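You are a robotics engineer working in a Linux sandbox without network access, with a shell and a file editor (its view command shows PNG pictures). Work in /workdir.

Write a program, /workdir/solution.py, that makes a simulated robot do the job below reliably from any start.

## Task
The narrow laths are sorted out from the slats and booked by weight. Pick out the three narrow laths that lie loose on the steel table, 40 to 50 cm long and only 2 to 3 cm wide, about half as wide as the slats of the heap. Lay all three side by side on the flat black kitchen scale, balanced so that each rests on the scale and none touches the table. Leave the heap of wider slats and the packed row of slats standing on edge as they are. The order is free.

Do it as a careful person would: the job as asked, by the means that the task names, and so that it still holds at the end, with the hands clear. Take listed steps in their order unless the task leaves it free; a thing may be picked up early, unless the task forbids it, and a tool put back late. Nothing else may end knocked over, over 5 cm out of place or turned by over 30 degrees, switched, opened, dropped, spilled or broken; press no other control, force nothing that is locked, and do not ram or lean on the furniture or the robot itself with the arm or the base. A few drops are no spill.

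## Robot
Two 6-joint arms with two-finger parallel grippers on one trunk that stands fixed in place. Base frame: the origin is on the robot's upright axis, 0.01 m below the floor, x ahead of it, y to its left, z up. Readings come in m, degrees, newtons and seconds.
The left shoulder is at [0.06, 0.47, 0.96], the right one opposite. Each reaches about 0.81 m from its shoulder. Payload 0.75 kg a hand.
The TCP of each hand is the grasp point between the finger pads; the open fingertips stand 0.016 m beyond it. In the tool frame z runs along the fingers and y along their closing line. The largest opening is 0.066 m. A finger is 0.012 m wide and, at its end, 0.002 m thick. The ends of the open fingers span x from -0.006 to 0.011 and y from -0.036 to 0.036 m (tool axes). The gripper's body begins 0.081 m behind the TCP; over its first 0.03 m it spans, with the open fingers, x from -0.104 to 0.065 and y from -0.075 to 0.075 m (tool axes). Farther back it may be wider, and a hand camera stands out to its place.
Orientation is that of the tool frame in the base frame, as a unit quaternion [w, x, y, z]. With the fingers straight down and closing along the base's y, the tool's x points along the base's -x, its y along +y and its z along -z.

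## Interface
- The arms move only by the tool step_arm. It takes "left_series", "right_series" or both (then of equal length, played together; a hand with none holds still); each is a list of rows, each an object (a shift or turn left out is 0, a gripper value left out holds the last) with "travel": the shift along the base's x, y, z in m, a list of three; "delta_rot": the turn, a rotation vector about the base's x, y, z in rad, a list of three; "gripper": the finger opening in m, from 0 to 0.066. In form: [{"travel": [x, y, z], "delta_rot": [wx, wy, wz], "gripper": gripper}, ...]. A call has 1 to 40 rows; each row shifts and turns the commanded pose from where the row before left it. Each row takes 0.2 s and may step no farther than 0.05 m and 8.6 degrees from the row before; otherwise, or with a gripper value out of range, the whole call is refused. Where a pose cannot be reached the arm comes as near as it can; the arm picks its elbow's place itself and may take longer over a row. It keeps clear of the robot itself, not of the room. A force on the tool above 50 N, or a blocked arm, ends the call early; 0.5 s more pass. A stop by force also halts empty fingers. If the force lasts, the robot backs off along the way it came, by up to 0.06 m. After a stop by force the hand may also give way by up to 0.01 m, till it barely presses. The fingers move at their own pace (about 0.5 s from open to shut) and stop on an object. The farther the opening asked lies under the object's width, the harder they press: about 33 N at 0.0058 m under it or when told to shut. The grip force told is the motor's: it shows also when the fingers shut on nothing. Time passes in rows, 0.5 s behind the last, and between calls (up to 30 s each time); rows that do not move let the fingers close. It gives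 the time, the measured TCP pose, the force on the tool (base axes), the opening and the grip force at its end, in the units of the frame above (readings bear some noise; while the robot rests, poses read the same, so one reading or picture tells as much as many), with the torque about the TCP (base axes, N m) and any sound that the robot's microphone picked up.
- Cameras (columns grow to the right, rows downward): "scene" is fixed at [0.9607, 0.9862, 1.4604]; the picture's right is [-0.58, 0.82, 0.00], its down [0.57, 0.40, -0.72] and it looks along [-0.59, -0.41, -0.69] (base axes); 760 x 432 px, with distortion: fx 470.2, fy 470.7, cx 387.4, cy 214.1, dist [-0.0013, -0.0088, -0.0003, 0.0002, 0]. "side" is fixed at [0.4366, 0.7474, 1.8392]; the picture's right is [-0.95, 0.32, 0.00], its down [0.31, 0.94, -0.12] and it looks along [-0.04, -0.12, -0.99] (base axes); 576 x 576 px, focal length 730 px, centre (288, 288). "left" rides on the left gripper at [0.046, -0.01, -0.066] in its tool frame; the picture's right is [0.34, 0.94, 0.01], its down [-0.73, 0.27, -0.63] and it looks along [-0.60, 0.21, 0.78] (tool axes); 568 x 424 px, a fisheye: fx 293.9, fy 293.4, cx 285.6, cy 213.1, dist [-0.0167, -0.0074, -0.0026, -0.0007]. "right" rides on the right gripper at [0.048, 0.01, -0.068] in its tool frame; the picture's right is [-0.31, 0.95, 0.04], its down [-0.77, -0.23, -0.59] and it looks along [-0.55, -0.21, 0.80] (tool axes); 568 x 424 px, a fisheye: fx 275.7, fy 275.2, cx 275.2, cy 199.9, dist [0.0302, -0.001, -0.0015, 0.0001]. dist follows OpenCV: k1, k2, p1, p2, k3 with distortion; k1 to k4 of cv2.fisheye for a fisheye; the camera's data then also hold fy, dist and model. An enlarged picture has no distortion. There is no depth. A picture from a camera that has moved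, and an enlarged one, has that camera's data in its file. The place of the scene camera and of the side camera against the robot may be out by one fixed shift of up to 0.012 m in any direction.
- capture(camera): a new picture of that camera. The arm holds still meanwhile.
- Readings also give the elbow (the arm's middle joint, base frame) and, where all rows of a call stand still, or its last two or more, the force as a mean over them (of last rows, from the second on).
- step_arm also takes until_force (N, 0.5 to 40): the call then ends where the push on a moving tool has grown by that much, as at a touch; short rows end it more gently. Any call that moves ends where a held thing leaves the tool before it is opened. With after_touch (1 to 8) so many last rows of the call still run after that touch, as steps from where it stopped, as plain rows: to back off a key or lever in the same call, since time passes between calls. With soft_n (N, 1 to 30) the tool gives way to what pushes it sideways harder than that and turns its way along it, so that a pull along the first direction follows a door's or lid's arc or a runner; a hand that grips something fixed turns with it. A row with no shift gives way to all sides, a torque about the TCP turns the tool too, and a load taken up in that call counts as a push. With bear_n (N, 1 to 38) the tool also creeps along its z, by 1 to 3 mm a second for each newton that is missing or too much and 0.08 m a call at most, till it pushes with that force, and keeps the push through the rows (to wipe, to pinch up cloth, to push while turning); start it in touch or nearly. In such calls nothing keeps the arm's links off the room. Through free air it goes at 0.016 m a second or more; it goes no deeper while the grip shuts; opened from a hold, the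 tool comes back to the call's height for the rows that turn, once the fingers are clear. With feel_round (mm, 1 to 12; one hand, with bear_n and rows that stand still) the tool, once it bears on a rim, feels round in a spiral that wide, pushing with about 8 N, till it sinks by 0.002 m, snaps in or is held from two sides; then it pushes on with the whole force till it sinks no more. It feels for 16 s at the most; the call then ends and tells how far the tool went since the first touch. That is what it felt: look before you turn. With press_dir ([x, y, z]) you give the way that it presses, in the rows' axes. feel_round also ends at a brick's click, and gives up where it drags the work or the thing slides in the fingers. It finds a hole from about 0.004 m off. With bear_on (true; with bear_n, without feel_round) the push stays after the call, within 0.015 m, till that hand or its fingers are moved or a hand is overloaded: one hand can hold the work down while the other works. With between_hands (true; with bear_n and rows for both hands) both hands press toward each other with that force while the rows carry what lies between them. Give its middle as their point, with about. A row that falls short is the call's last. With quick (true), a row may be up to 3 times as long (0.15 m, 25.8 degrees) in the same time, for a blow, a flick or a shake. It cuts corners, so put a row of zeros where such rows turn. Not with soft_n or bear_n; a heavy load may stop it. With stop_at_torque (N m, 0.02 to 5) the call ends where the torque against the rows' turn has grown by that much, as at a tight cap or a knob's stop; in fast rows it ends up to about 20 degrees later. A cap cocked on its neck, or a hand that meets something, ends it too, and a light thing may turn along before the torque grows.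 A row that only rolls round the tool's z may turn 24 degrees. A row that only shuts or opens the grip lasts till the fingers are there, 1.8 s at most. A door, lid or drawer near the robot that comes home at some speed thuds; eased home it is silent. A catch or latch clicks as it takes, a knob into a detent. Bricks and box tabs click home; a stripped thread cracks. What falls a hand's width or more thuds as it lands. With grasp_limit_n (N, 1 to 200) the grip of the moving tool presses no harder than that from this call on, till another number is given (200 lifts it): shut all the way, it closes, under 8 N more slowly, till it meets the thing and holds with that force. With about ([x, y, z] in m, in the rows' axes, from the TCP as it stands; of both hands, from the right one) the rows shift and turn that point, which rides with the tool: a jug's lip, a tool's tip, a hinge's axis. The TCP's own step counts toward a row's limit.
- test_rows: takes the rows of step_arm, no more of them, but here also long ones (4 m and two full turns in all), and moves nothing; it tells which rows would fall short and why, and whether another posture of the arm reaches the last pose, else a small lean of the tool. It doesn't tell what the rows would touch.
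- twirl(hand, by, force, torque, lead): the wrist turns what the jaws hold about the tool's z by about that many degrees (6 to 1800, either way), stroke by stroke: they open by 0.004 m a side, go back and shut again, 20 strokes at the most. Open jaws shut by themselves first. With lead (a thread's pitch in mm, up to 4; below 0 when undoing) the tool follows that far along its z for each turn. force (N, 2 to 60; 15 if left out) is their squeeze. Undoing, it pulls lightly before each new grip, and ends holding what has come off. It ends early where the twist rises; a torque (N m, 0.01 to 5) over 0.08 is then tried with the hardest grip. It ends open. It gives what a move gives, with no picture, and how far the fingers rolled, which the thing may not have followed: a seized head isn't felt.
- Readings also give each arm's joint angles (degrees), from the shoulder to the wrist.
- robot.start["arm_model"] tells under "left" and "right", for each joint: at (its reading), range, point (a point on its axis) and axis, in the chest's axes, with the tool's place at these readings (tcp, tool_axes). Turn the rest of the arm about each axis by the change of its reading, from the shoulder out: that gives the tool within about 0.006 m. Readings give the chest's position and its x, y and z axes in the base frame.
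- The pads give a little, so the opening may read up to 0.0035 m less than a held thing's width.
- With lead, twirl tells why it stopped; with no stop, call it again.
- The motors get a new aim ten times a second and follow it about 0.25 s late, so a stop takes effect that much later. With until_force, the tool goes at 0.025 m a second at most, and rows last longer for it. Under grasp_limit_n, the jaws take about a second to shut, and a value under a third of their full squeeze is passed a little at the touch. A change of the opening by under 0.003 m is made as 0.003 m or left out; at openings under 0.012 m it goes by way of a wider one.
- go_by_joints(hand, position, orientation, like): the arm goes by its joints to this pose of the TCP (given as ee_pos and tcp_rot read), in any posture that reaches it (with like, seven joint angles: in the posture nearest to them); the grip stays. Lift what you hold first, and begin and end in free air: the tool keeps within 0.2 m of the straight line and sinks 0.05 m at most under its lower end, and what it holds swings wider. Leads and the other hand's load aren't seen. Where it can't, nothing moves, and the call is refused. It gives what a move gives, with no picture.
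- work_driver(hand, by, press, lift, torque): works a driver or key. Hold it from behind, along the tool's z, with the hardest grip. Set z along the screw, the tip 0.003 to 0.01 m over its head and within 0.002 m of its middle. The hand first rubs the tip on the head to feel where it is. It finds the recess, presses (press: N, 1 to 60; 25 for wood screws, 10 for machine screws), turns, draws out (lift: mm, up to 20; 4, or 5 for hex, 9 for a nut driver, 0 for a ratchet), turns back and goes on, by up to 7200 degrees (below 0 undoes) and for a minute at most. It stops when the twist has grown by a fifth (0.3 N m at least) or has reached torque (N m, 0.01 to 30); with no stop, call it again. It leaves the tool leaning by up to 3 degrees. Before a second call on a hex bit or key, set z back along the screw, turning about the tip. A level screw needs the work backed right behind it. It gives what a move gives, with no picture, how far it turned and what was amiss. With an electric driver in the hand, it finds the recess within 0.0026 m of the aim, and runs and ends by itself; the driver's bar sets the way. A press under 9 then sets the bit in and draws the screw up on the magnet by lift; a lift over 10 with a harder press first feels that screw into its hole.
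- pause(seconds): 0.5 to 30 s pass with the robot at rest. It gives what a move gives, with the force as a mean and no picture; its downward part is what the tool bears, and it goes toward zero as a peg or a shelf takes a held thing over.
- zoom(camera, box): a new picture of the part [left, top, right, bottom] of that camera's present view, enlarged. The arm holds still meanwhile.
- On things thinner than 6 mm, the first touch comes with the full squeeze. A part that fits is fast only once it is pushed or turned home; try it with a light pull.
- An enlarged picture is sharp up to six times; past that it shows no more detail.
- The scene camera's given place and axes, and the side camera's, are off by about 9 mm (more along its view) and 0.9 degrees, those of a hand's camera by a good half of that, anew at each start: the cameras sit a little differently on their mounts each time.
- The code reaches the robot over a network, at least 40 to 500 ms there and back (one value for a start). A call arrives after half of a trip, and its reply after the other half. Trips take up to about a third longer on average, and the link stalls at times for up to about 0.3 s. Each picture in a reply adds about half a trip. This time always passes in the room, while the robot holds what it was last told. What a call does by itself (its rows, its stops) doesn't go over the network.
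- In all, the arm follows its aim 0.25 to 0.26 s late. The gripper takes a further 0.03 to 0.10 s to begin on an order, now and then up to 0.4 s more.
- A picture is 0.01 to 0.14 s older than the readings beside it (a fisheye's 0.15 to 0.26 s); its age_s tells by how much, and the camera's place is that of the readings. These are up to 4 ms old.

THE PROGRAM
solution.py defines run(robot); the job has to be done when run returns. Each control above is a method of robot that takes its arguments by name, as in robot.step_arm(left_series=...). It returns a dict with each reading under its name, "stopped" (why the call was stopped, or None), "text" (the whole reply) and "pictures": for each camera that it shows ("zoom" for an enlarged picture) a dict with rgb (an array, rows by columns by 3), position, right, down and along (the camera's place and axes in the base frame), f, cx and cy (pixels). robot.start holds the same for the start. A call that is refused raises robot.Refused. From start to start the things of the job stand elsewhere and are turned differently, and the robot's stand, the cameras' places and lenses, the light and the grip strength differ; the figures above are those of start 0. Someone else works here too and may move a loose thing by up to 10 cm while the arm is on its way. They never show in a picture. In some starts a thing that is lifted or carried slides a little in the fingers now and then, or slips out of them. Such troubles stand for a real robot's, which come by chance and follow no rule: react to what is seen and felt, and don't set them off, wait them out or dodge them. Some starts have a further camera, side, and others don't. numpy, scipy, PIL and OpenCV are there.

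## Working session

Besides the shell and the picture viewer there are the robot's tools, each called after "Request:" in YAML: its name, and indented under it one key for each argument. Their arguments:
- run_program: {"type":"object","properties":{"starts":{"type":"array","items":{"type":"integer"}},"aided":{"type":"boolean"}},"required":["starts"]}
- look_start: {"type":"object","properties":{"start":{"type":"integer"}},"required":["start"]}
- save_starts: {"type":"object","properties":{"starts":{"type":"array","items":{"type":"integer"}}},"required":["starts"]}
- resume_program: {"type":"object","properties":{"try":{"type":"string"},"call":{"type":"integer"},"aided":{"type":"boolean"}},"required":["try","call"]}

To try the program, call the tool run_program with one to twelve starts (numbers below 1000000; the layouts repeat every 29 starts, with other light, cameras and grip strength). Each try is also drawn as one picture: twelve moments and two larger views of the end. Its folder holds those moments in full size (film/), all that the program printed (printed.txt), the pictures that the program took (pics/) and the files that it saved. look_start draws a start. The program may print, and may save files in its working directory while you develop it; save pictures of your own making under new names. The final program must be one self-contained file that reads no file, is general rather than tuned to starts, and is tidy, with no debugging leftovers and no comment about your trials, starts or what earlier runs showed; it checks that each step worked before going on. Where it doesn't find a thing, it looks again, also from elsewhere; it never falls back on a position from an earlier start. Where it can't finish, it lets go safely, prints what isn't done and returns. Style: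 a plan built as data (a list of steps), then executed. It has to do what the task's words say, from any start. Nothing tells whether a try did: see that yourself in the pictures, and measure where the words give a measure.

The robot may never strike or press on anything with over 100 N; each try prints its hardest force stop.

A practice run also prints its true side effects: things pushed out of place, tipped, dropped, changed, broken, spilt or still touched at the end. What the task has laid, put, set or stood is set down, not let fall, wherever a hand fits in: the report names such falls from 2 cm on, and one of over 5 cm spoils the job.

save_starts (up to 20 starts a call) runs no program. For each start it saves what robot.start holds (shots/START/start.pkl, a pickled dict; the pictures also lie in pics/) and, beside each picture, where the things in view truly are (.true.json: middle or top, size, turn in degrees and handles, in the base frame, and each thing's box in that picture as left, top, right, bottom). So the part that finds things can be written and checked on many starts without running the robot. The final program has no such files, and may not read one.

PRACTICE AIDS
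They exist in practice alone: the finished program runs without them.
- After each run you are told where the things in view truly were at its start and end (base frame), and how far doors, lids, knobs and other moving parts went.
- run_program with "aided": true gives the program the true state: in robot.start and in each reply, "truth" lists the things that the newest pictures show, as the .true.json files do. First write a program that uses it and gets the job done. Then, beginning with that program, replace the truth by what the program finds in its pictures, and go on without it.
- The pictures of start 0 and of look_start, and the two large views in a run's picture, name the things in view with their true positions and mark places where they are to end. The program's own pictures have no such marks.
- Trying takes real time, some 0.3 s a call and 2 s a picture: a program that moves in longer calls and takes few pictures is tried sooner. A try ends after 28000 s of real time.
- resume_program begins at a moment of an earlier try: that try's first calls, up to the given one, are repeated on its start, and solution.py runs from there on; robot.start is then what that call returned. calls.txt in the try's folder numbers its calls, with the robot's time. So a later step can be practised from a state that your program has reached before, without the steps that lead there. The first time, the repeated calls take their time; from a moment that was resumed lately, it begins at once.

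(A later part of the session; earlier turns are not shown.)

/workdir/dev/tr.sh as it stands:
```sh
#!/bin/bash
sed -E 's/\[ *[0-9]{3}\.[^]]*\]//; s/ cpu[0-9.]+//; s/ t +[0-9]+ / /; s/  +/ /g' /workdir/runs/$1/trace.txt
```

```bash
cd /workdir/dev && bash tr.sh 017_start87 | cut -c1-125 | grep -v -E '^(hover|straddle|grip)' | head -60
```

```text
survey # 12 F14 tab-2
 B ( -16 -115 -0 -0.3) p-0.2 r 0.0 TRUE ( -17 -114 1 0.0) tilt 0
 C ( -38 -184 1 2.5) p 0.1 r 0.0 TRUE ( -38 -183 1 2.0) tilt 0
 A ( -31 168 0 -1.2) p-0.1 r 0.0 TRUE ( -32 167 2 -2.0) tilt 0
 PLAN B left d0.00 p 0 r 0 ( -10 25 18 0.0)
 PLAN C left d0.05 p 5 r 0 ( -60 -18 18 0.0)
 PLAN A left d0.00 p 0 r 0 ( 0 69 18 0.0)
 SCALE MOVED ( 12 28 0 0.4)
lift # 33 F14 l r0.490 z 52 w27.2 tab-0 B ( -46 -124 37 -0.9) p-0.1 r-0.4 TRUE ( -46 -124 37 -1.0) tilt 0
carry # 38 F22 l r0.447 z 54 w27.2 tab-0 B ( -46 -124 37 -0.9) p-0.1 r-0.4 TRUE ( -58 -48 20 -1.0) tilt 1
Setback at carry: INJECTED drop
recover # 57 F38 l r0.500 z 95 w66.0 tab-0 B ( -42 -126 0 -0.6) p 0.0 r 0.0 TRUE ( -43 -122 1 -1.0) tilt 0
survey # 67 F15 tab+1
 B ( -42 -121 0 -1.0) p-0.0 r 0.0 TRUE ( -43 -122 1 -1.0) tilt 0
 C ( -69 -192 0 2.1) p 0.1 r 0.1 TRUE ( -67 -192 1 2.0) tilt 0
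 A ( -59 159 1 -1.6) p-0.2 r 0.0 TRUE ( -61 158 2 -2.0) tilt 0
 PLAN B left d0.00 p 0 r 0 ( -20 25 17 0.0)
 PLAN C left d0.05 p 0 r 0 ( -60 -18 17 0.0)
 PLAN A left d0.00 p 0 r 0 ( -10 69 17 0.0)
lift # 88 F11 l r0.495 z 52 w27.2 tab+1 B ( -44 -124 37 -1.4) p 0.4 r-0.7 TRUE ( -43 -124 36 -1.0) tilt 1
carry # 92 F22 l r0.457 z 54 w 0.0 tab+1 B ( -44 -124 37 -1.4) p 0.4 r-0.7 TRUE ( -69 -117 3 -3.0) tilt 90
Setback at carry: INJECTED drop
Not put back: the lath slipped out of the fingers
recover # 98 F 9 l r0.481 z137 w66.0 tab+1 B ( -67 -90 17 -1.3) p 0.0 r 0.0 TRUE ( -69 -117 3 -3.0) tilt 90
 GONE B [(0.02, 50), (0.02, 64), (0.0, 68), (0.03, 94)]
survey #108 F15 tab+1
 C ( -69 -192 0 2.1) p 0.1 r 0.1 TRUE ( -67 -192 1 2.0) tilt 0
 A ( -59 159 1 -1.6) p-0.3 r 0.0 TRUE ( -61 158 2 -2.0) tilt 0
 A ( -69 -117 1 -3.4) p 0.0 r 0.0 TRUE ( -61 158 2 -2.0) tilt 0
 PLAN A left d0.00 p 0 r 0 ( -10 63 17 0.0)
 PLAN A left d0.00 p 0 r 0 ( -10 22 17 0.0)
 PLAN C left d0.05 p 0 r 0 ( -60 -18 17 0.0)
lift #128 F11 l r0.418 z 47 w21.2 tab+2 A ( -62 158 31 -1.6) p 0.4 r 0.0 TRUE ( -63 157 33 -2.0) tilt 0
carry #131 F19 l r0.390 z 54 w 0.0 tab+2 A ( -62 158 31 -1.6) p 0.4 r 0.0 TRUE ( -94 158 1 -2.0) tilt 0
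Setback at carry: INJECTED drop
Not put back: the lath slipped out of the fingers
recover #137 F10 l r0.417 z135 w66.0 tab+2 A ( -92 157 0 -1.7) p 0.0 r 0.0 TRUE ( -94 158 1 -2.0) tilt 0
survey #147 F16 tab+2
 C ( -69 -192 0 2.1) p 0.0 r 0.1 TRUE ( -67 -192 1 2.0) tilt 0
 A ( -93 159 -0 -2.0) p 0.0 r-0.0 TRUE ( -94 158 1 -2.0) tilt 0
 A ( -69 -117 1 -3.4) p-0.0 r 0.1 TRUE ( -94 158 1 -2.0) tilt 0
 PLAN A left d0.00 p 0 r 0 ( -10 63 17 0.0)
 PLAN A left d0.00 p 0 r 0 ( -20 22 17 0.0)
 PLAN C left d0.05 p 0 r 0 ( -60 -18 17 0.0)
lift #168 F12 l r0.391 z 51 w21.2 tab+2 A ( -92 161 34 -1.8) p 0.4 r-0.3 TRUE ( -94 160 36 -2.0) tilt 0
carry #176 F18 l r0.473 z 50 w21.2 tab+2 A ( -10 62 33 -0.2) p 0.7 r-0.5 TRUE ( -13 60 37 0.0) tilt 1
lower #178 F17 l r0.469 z 31 w21.2 tab+2 A ( -10 62 33 -0.2) p 0.7 r-0.5 TRUE ( -12 61 18 0.0) tilt 1
release #188 F10 l r0.489 z113 w66.0 tab+2 A ( -10 62 17 0.3) p-0.0 r-0.0 TRUE ( -12 61 18 0.0) tilt 0
lift #208 F11 l r0.468 z 50 w21.6 tab+2 A ( -71 -116 32 -3.4) p 0.2 r-0.1 TRUE ( -12 61 18 0.0) tilt 0
carry #218 F22 l r0.467 z 54 w21.6 tab+2 A ( -18 22 35 -0.1) p-0.0 r-0.9 TRUE ( -12 61 18 0.0) tilt 0
lower #220 F11 l r0.463 z 36 w21.6 tab+2 A ( -18 22 35 -0.1) p-0.0 r-0.9 TRUE ( -12 61 18 0.0) tilt 0
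release #230 F13 l r0.484 z118 w66.0 tab+2 A ( -19 21 17 0.2) p 0.0 r-0.0 TRUE ( -12 61 18 0.0) tilt 0
lift #250 F11 l r0.476 z 51 w27.2 tab+2 C ( -70 -191 31 1.6) p 0.7 r 0.7 TRUE ( -69 -191 31 2.0) tilt 1
carry #263 F22 l r0.391 z 56 w27.2 tab+2 C ( -58 -16 35 0.9) p-0.2 r 0.4 TRUE ( -57 -17 36 1.0) tilt 1
lower #265 F 6 l r0.388 z 38 w27.2 tab+2 C ( -58 -16 35 0.9) p-0.2 r 0.4 TRUE ( -58 -17 19 0.0) tilt 1
release #275 F12 l r0.412 z122 w66.0 tab+2 C ( -58 -17 17 0.3) p-0.0 r 0.0 TRUE ( -57 -18 18 0.0) tilt 0
survey #285 F16 tab+3
 C ( -57 -18 17 0.4) p-0.0 r 0.1 TRUE ( -57 -18 18 0.0) tilt 0
 A ( -11 62 17 0.2) p-0.2 r-0.1 TRUE ( -12 61 18 0.0) tilt 0
 A ( -19 23 17 -0.5) p-0.1 r-0.1 TRUE ( -12 61 18 0.0) tilt 0
```

```bash
cd /workdir/dev; ls; wc -l p*.py; cat p6_job.py
```

```text
bak
bak3
bak4
base.py
build.py
cache
common.py
debug.py
e1.py
e2.py
e3.py
e4.py
e5.py
e6.py
e7.py
e8.py
e9.py
ed.py
err.pkl
fing.py
fing2.py
lib.py
m_hand.png
m_scene0.png
m_scene1.png
m_scene2.png
m_side.png
mv.py
p0_head.py
p1_view.py
p2_fit.py
p3_find.py
p4_kin.py
p5_plan.py
p6_job.py
replay.py
t1.py
t10.py
t11.py
t12.py
t13.py
t14.py
t15.py
t16.py
t17.py
t2.py
t20.py
t21.py
t22.py
t23.py
t24.py
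t25.py
t26.py
t27.py
t28.py
t29.py
t3.py
t30.py
t31.py
t32.py
t33.py
t34.py
t35.py
t36.py
t37.py
t38.py
t39.py
t4.py
t40.py
t41.py
t5.py
t6.py
t7.py
t8.py
t9.py
tplan.py
tr.sh
tsurvey.py
v.png
x_drop.py
   95 p0_head.py
  127 p1_view.py
  379 p2_fit.py
  328 p3_find.py
  157 p4_kin.py
  189 p5_plan.py
  426 p6_job.py
 1701 total


# ---------------------------------------------------------------- looking

class Eyes:
    """Takes the pictures and keeps the cameras' calibration."""

    def __init__(self, link, bench):
        self.link, self.bench = link, bench
        self.fixed = {name: View(picture, bench.add(Estimate(np.zeros(6), [0.009] * 3 + [0.7 * DEG] * 3)))
                      for name, picture in link.robot.start["pictures"].items() if name not in HANDS}
        self.finger_views = {hand: [] for hand in HANDS}
        self.registered = set()

    def hand_view(self, arm):
        self.link.reading = self.link.robot.pause(seconds=0.5)
        picture = self.link.robot.capture(camera=arm.hand)["pictures"][arm.hand]
        finger_views = self.finger_views[arm.hand]
        if len(finger_views) < 4 and arm.opening > WIDE_OPEN - 0.005:
            finger_views.append(HandView(picture, self.link.reading, arm))
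            find_mount(finger_views)
        return HandView(picture, self.link.reading, arm)

    def fixed_views(self):
        """The fixed cameras' views, enlarged round the scale once that is known."""
        views, robot = [], self.link.robot
        for name, whole in self.fixed.items():
            if self.bench.scale is None:
                picture = robot.capture(camera=name)["pictures"][name]
            else:
                corners = whole.project(self.bench.scale.foot + BALL[BALL[:, 2] == 0] * 0.4)
                box = np.clip([corners.min(axis=0), corners.max(axis=0)], 0, whole.usable.shape[::-1])
                picture = robot.zoom(camera=name, box=box.astype(int).ravel().tolist())["pictures"]["zoom"]
            views.append(View(picture, whole.error))
            for hand in HANDS:
                views[-1].blank_arm(self.link.reading, hand)
        return views

    def hidden_share(self, centres, radius):
        """How much of the table round the scale balls at these centres would hide, summed over the fixed cameras."""
        if self.bench.scale is None:
            return 0.0
        targets, share = self.bench.scale.foot + 0.25 * BALL * (1, 1, 0), 0.0
        for view in self.fixed.values():
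            rays, offsets = targets - view.given_place, centres - view.given_place
            ahead = np.maximum(rays @ offsets.T / np.linalg.norm(rays, axis=1, keepdims=True), 0)
            share += np.mean(np.any(np.sum(offsets ** 2, axis=1) - ahead ** 2 < radius ** 2, axis=1))
        return share

    def register(self, views):
        """Place the cameras that are new to the bench: first by the scale, then by the laths too."""
        bench = self.bench
        cameras = [view.arm.hand if isinstance(view, HandView) else view.error for view in views]
        fresh = [(view, [0.02, 0.02, 0.01] + [3 * DEG] * 3 if camera in HANDS else 1.3 * view.error.sigma)
                 for camera, view in zip(cameras, views) if camera not in self.registered]
        if not self.registered:
            seen = bench.sight_scale(views)
            bench.scale.set_pose(seen.foot, seen.axes)
        for _ in range(2 if fresh else 0):
            for view, sigma in fresh:
                register(view, bench.things, sigma)
            bench.adjust(views)
            bench.find_display(views)
            bench.locate_laths(views)
        self.registered.update(cameras)

    def look(self, arm, nudged):
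        """Bring the bench and the arm's true pose up to date; the `nudged` things may have shifted a little."""
        view = self.hand_view(arm)
        view.blank_robot()
        for thing in nudged:
            self.bench.loosen(thing, Bench.NUDGED)
        self.bench.adjust([view])
        register(view, self.bench.things, [0.005] * 3 + [1.5 * DEG] * 3)
        self.take_in(view, self.fixed_views())

    def look_at_held(self, arm, lath):
        """The same with a lath in the hand, which may have tipped or slid between the fingers."""
        view = self.hand_view(arm)
        view.blank_robot()
        view.error.value = arm.seen_error.copy()
        (tcp, axes), fixed = view.tool(), self.fixed_views()
        find_slip([view, *fixed], lath, tcp + 0.008 * axes[:, 2])
        self.bench.loosen(lath, Bench.CARRIED)
        self.take_in(view, fixed)

    def take_in(self, view, fixed):
        self.bench.loosen(view.arm.offsets, 0.1 * DEG)
        self.bench.update([view, *fixed])
        view.arm.seen_error = view.error.value


# ---------------------------------------------------------------- the job

class Job:
    """Each action of the plan is a method that checks its own result and raises Setback if it failed."""
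    ROUNDS = 14
    TRAVEL_HEIGHT = 0.24
    CARRY_CLEARANCE = 0.02

    def __init__(self, robot):
        self.link = Link(robot)
        self.arms = {hand: Arm(self.link, hand) for hand in HANDS}
        self.failed, self.safe_lever = [], 0.045
        self.idle_rounds = 0  # Rounds since a lath was last laid down as planned.
        self.patience = 2  # After so many of them, the cameras' calibration is given up.
        self.hold = None  # The held lath's foot and axes, in tool axes.
        self.origin = None  # Where the held lath lay.
        self.begin_afresh(None)

    def begin_afresh(self, scale):
        """Drop all that was measured, but for roughly where the scale stands."""
        self.bench, self.ground = Bench(scale), None
        self.eyes = Eyes(self.link, self.bench)
        for arm in self.arms.values():
            arm.forget_errors()
            self.bench.add(arm.offsets)

    def run(self):
        self.execute([Step("survey")])
        for _ in range(self.ROUNDS):
            if not self.undone():
                break
            self.idle_rounds += 1
            self.execute(self.plan())
            if self.idle_rounds and self.idle_rounds % self.patience == 0:
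                self.begin_afresh(self.bench.scale)
            self.execute([Step("survey")])
        self.execute([Step("rest")])
        print("Not done: " + "; ".join(self.undone()) if self.undone() else "The three laths lie side by side on the scale.")

    def plan(self):
        if self.ground is None:
            return []
        hands = [hand for hand in HANDS if hand in self.eyes.registered]
        planner = Planner(self.bench, self.ground, hands, self.failed, self.safe_lever)
        return [Step(action, move) for move in planner.moves() for action in MOVE_ACTIONS]

    def execute(self, steps):
        for step in steps:
            try:
                getattr(self, step.action)(*([] if step.move is None else [self.arms[step.move.grasp.hand], step.move]))
            except Setback as setback:
                print(f"Setback at {step.action}: {setback}")
                if step.move is not None:
                    self.recover(self.arms[step.move.grasp.hand], step.move)
                return

    def undone(self):
        scale, laths = self.bench.scale, self.bench.laths
        if scale is None:
            return ["the scale was not found"]
        counts = {"not found": LATH_COUNT - len(laths), "not laid on the scale": sum(not well_laid(lath, scale) for lath in laths)}
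        return [f"{count} of the laths {what}" for what, count in counts.items() if count]

    # Moving about

    def travel(self, arm, tcp, axes):
        """Take the open hand to a pose; a long way leads over everything on the table."""
        start, facing = arm.pose()
        height = self.bench.table.value[0] + self.TRAVEL_HEIGHT
        if np.linalg.norm(tcp - start) > 0.06:
            for point, turned in ((start, facing), (tcp, axes)):
                if point[2] < height - 0.02:
                    arm.move(arm.within_reach(np.array([*point[:2], height]), turned, EASY_REACH), turned, opening=WIDE_OPEN)
        arm.move(arm.within_reach(tcp, axes, FULL_REACH), axes, opening=WIDE_OPEN)

    def park(self, arm):
        """Draw the hand back to its shoulder, on the side where it hides least from the fixed cameras."""
        def home(yaw):
            return arm.shoulder + attitude(yaw) @ (0.24, 0, 0.18)

        def hindrance(yaw):
            wrist = home(yaw) + HAND_LENGTH * UP
            limbs = np.vstack([np.linspace(wrist, end, 6) for end in (home(yaw) + 0.05 * UP, arm.shoulder + UPPER_ARM * UP)])
            return self.eyes.hidden_share(limbs, 0.1) + 0.2 * abs(yaw)

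        yaw = min(np.sign(arm.shoulder[1]) * np.array([0, -30, -60, 30]) * DEG, key=hindrance)
        if np.linalg.norm(arm.pose()[0] - home(yaw)) > 0.05:
            self.travel(arm, home(yaw), tool_axes(yaw))

    def make_way_for(self, arm):
        for other in self.arms.values():
            if other is not arm:
                self.park(other)

    def rest(self):
        self.make_way_for(None)

    def lookout(self, arm, target):
        """The steepest pose within reach from which the target shows between the fingers, or None."""
        side = np.sign(arm.shoulder[1])
        inward = -np.sign((arm.shoulder - target) @ attitude(self.bench.scale.heading)[:, 1])
        for lean, swing in sorted(itertools.product(range(0, 31, 5), range(0, 31, 10)), key=lambda pair: 2 * pair[0] ** 2 + pair[1] ** 2):
            frame = attitude(self.bench.scale.heading + inward * swing * DEG, 0, inward * lean * DEG)
            tcp, axes = target + frame @ (-0.28, -0.05 * side, 0.29), frame @ tool_axes(0, -5 * DEG)
            if arm.reach(tcp, axes) < EASY_REACH:
                return tcp, axes
        return None

    # Finding things

    def look_round(self, poses):
        """The hand cameras' views from these (arm, pose) pairs; the arms are drawn back afterwards."""
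        views = []
        for arm, pose in poses:
            if pose is not None:
                self.make_way_for(arm)
                self.travel(arm, *pose)
                views.append(self.eyes.hand_view(arm))
        for view in views:
            view.blank_robot()
        self.rest()
        return views

    def search_scale(self):
        """Find the scale in the fixed cameras' pictures, or else by looking round with the hands."""
        if not self.idle_rounds:
            self.bench.locate_scale(self.eyes.fixed_views())
        if self.bench.scale is None:
            views = self.look_round((arm, (arm.shoulder + attitude(yaw) @ (0.38, 0, 0.16), tool_axes(yaw / 2)))
                                    for arm in self.arms.values() for yaw in np.sign(arm.shoulder[1]) * np.radians([20, -25, -60]))
            self.bench.locate_scale(views + self.eyes.fixed_views())
        if self.bench.scale is None:
            raise Setback("no camera shows the scale")

    def survey(self):
        """Look over both sides of the scale, and farther round it while laths are missing."""
        bench, hand_views = self.bench, []
        variation = attitude(2.4 * self.idle_rounds) @ (min(0.015 * self.idle_rounds, 0.045), 0, 0)
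        if bench.scale is None:
            self.search_scale()
        for spots in ([(0, 0.075), (0, -0.08)], [(0, 0), (-0.08, 0.2), (-0.08, -0.2)]):
            targets = [bench.scale.foot + attitude(bench.scale.heading) @ (*spot, 0) + variation for spot in spots]
            hand_views += self.look_round((arm, self.lookout(arm, target)) for arm in self.arms.values() for target in targets)
            views = hand_views + self.eyes.fixed_views()
            self.eyes.register(views)
            for thing in bench.things:
                bench.loosen(thing, Bench.NUDGED)
            bench.update(views, search=True)
            if len(bench.laths) == LATH_COUNT:
                break
        if not bench.laths and support(views, bench.things)[0] < 0.6:
            self.begin_afresh(None)
            raise Setback("what was taken for the scale is something else")
        self.ground = Ground(views, bench.things)

    def require(self, lath):
        if lath not in self.bench.laths:
            raise Setback("the lath is not where it was expected")

    # Picking up

    def others(self, lath):
        return [thing for thing in self.bench.things if thing is not lath]

    def grasp_pose(self, move):
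        """The TCP, axes and opening with which the fingers stand on either side of the lath."""
        lath, grasp = move.lath, move.grasp
        point = lath.foot - grasp.back * lath.axes[:, 0]
        opening = lath.size[1] + np.clip(side_room(lath, point, self.others(lath)) - 0.008, 0.009, 0.024)
        axes = tool_axes(lath.yaw, grasp.pitch - lath.value[4], grasp.roll)
        corners = np.array([(np.add(tip, (0, opening / 2, 0))) * (1, side, 1) for tip in (TIP_NEAR, TIP_FAR) for side in (-1, 1)])
        return point + (0.003 - (corners @ axes[2]).min()) * UP, axes, opening

    def hover(self, arm, move):
        self.require(move.lath)
        self.make_way_for(arm)
        tcp, axes, _ = self.grasp_pose(move)
        self.travel(arm, tcp + 0.08 * UP, axes)
        self.eyes.look(arm, [move.lath])
        self.require(move.lath)
        tcp, axes, _ = self.grasp_pose(move)
        if arm.reach(tcp, axes) > FULL_REACH + 0.012:
            raise Setback("the lath is out of reach for this grasp")
        self.check_goal(move)

    def straddle(self, arm, move):
        tcp, axes, opening = self.grasp_pose(move)
        above = (move.lath.size[2] + 0.008) * UP
        arm.move(tcp + above + 0.012 * UP, axes, 0.02, opening)
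        self.eyes.look(arm, [move.lath])
        self.require(move.lath)
        tcp, axes, opening = self.grasp_pose(move)
        arm.settle(tcp + above, axes, (0.015, max(0.0015, (opening - move.lath.size[1]) / 7), 0.01))
        miss = arm.settle(tcp, axes, (0.02, 0.008, 0.003), 0.01, tries=2)
        if miss[2] > 0.007:
            self.failed.append(move.grasp)
            raise Setback("the fingers did not get down beside the lath")

    def grip(self, arm, move):
        lath = move.lath
        arm.set_opening(0)
        if abs(arm.opening - lath.size[1]) > 0.006:
            self.failed.append(move.grasp)
            self.bench.forget(lath)
            raise Setback(f"the fingers closed to {arm.opening:.3f} m, which is not the lath's width")
        tcp, axes = arm.pose()
        along, foot = lath.axes[:, 0] @ axes * (1, 0, 1), (lath.foot - tcp) @ axes * (1, 0, 1)
        along /= np.linalg.norm(along)
        self.hold = foot, np.array([along, (0, 1, 0), np.cross(along, (0, 1, 0))]).T
        self.origin = placed(lath, lath.value[:4])
        self.patience = 7

    # Carrying and laying down

    def check_held(self, arm, lath):
        if arm.opening < lath.size[1] - 0.008:
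            raise Setback("the lath slipped out of the fingers")

    def follow_held(self, arm, lath):
        tcp, axes = arm.pose()
        lath.set_pose(tcp + axes @ self.hold[0], axes @ self.hold[1])

    def measure_held(self, arm, lath):
        self.require(lath)
        self.follow_held(arm, lath)
        self.eyes.look_at_held(arm, lath)
        self.check_held(arm, lath)
        if lath not in self.bench.laths:
            raise self.weak_grasp("the lath does not show where the fingers should hold it")
        tcp, axes = arm.pose()
        if not -15 * DEG < np.arcsin(axes[:, 2] @ lath.axes[:, 0]) < 42 * DEG:
            raise self.weak_grasp("the lath has tipped too far between the fingers")
        self.hold = (lath.foot - tcp) @ axes, axes.T @ lath.axes

    def weak_grasp(self, reason):
        """A setback after which laths are taken nearer their middles."""
        self.safe_lever = max(self.safe_lever - 0.02, 0.01)
        return Setback(reason)

    def holding_pose(self, move, there, height):
        """The tool's pose that holds the lath level over a place, its lowest edge so high over the table."""
        roll = move.grasp.roll
        axes = attitude(there.yaw, 0, roll) @ self.hold[1].T
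        edge_up = abs(np.sin(roll)) * there.size[1] / 2
        return np.array([*there.value[:2], self.bench.table.value[0] + height + edge_up]) - axes @ self.hold[0], axes

    def goal(self, move):
        return placed(move.lath, self.bench.scale.pose_of(move.spot))

    def check_goal(self, move):
        goal = self.goal(move)
        if side_room(goal, goal.spine(), self.others(move.lath)).min() < 0.003:
            raise Setback("the place is no longer free")

    def lift(self, arm, move):
        lath = move.lath
        for _ in range(3):
            highest = highest_on_way(self.origin, self.goal(move), self.others(lath))
            arm.settle(*self.holding_pose(move, self.origin, highest + self.CARRY_CLEARANCE), (0.02, 0.01, 0.006), 0.012, tries=2)
            self.measure_held(arm, lath)
            if not highest or lath.spine()[:, 2].min() - self.bench.table.value[0] > highest + 0.006:
                return
        raise self.weak_grasp("the lath hangs too low in this grasp")

    def carry(self, arm, move):
        lath = move.lath
        height = highest_on_way(self.origin, self.goal(move), self.others(lath)) + self.CARRY_CLEARANCE
        for _ in range(4):
            for there in way_between(lath, self.goal(move), self.ground):
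                arm.glide(*self.holding_pose(move, there, height))
            self.measure_held(arm, lath)
            self.check_goal(move)
            goal = self.goal(move)
            if np.all(np.abs((lath.spine() - goal.spine()) @ goal.axes)[:, :2] < (0.02, 0.012)):
                return
        self.failed.append(move.grasp)
        raise Setback("the lath could not be brought over its place")

    def lower(self, arm, move):
        self.set_down(arm, move, self.goal(move))

    def set_down(self, arm, move, there):
        arm.settle(*self.holding_pose(move, there, there.value[2] + 0.008), (0.012, 0.0015, 0.008), 0.008)
        miss = arm.settle(*self.holding_pose(move, there, there.value[2]), (0.015, 0.004, 0.003), 0.006, tries=2)
        self.check_held(arm, move.lath)
        if miss[2] > 0.009:
            self.measure_held(arm, move.lath)
            if move.lath.value[2] > there.value[2] + 0.009:
                raise Setback("the lath met something above its place")

    def release(self, arm, move):
        lath = move.lath
        self.let_go(arm, lath)
        self.eyes.look(arm, [other for other in self.bench.laths if other.distance(lath.spine()).min() < 0.045])
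        self.require(lath)
        if np.any(np.abs(self.bench.scale.spot_of(lath) - move.spot) > (0.03, 0.012, 0.008, 5 * DEG)):
            raise Setback("the lath did not come to lie in its place")
        self.idle_rounds = 0

    def let_go(self, arm, lath):
        """Open gently and just enough, and draw the fingers up."""
        if self.hold is not None and lath in self.bench.laths:
            self.follow_held(arm, lath)
            height, pitch = resting_pose(lath, self.bench.things)
            lath.set_pose(np.array([*lath.value[:2], self.bench.table.value[0] + height]), attitude(lath.yaw, pitch))
            self.bench.reset(lath, Bench.LAID)
        self.hold = None
        if arm.opening < lath.size[1] + 0.006 or self.link.reading[arm.hand + "_grasp_force"] > 5:
            arm.ease()
            for opening in (arm.opening, arm.opening + 0.006):
                arm.set_opening(opening)
        tcp, axes = arm.pose()
        arm.try_move(tcp + 0.03 * UP, axes, 0.008)
        arm.try_move(tcp + 0.08 * UP, axes, 0.02)
        arm.set_opening(WIDE_OPEN)

    def recover(self, arm, move):
        """Put back a lath that is still in the hand, and take the hand up."""
        if self.hold is not None:
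            try:
                self.check_held(arm, move.lath)
                self.follow_held(arm, move.lath)
                height = highest_on_way(move.lath, self.origin, self.others(move.lath)) + self.CARRY_CLEARANCE
                for there in [move.lath] + way_between(move.lath, self.origin, self.ground):
                    arm.glide(*self.holding_pose(move, there, height))
                self.set_down(arm, move, self.origin)
            except Setback as setback:
                print(f"Not put back: {setback}")
        if self.hold is not None or arm.pose()[0][2] < self.bench.table.value[0] + 0.08:
            self.let_go(arm, move.lath)


def run(robot):
    Job(robot).run()
```

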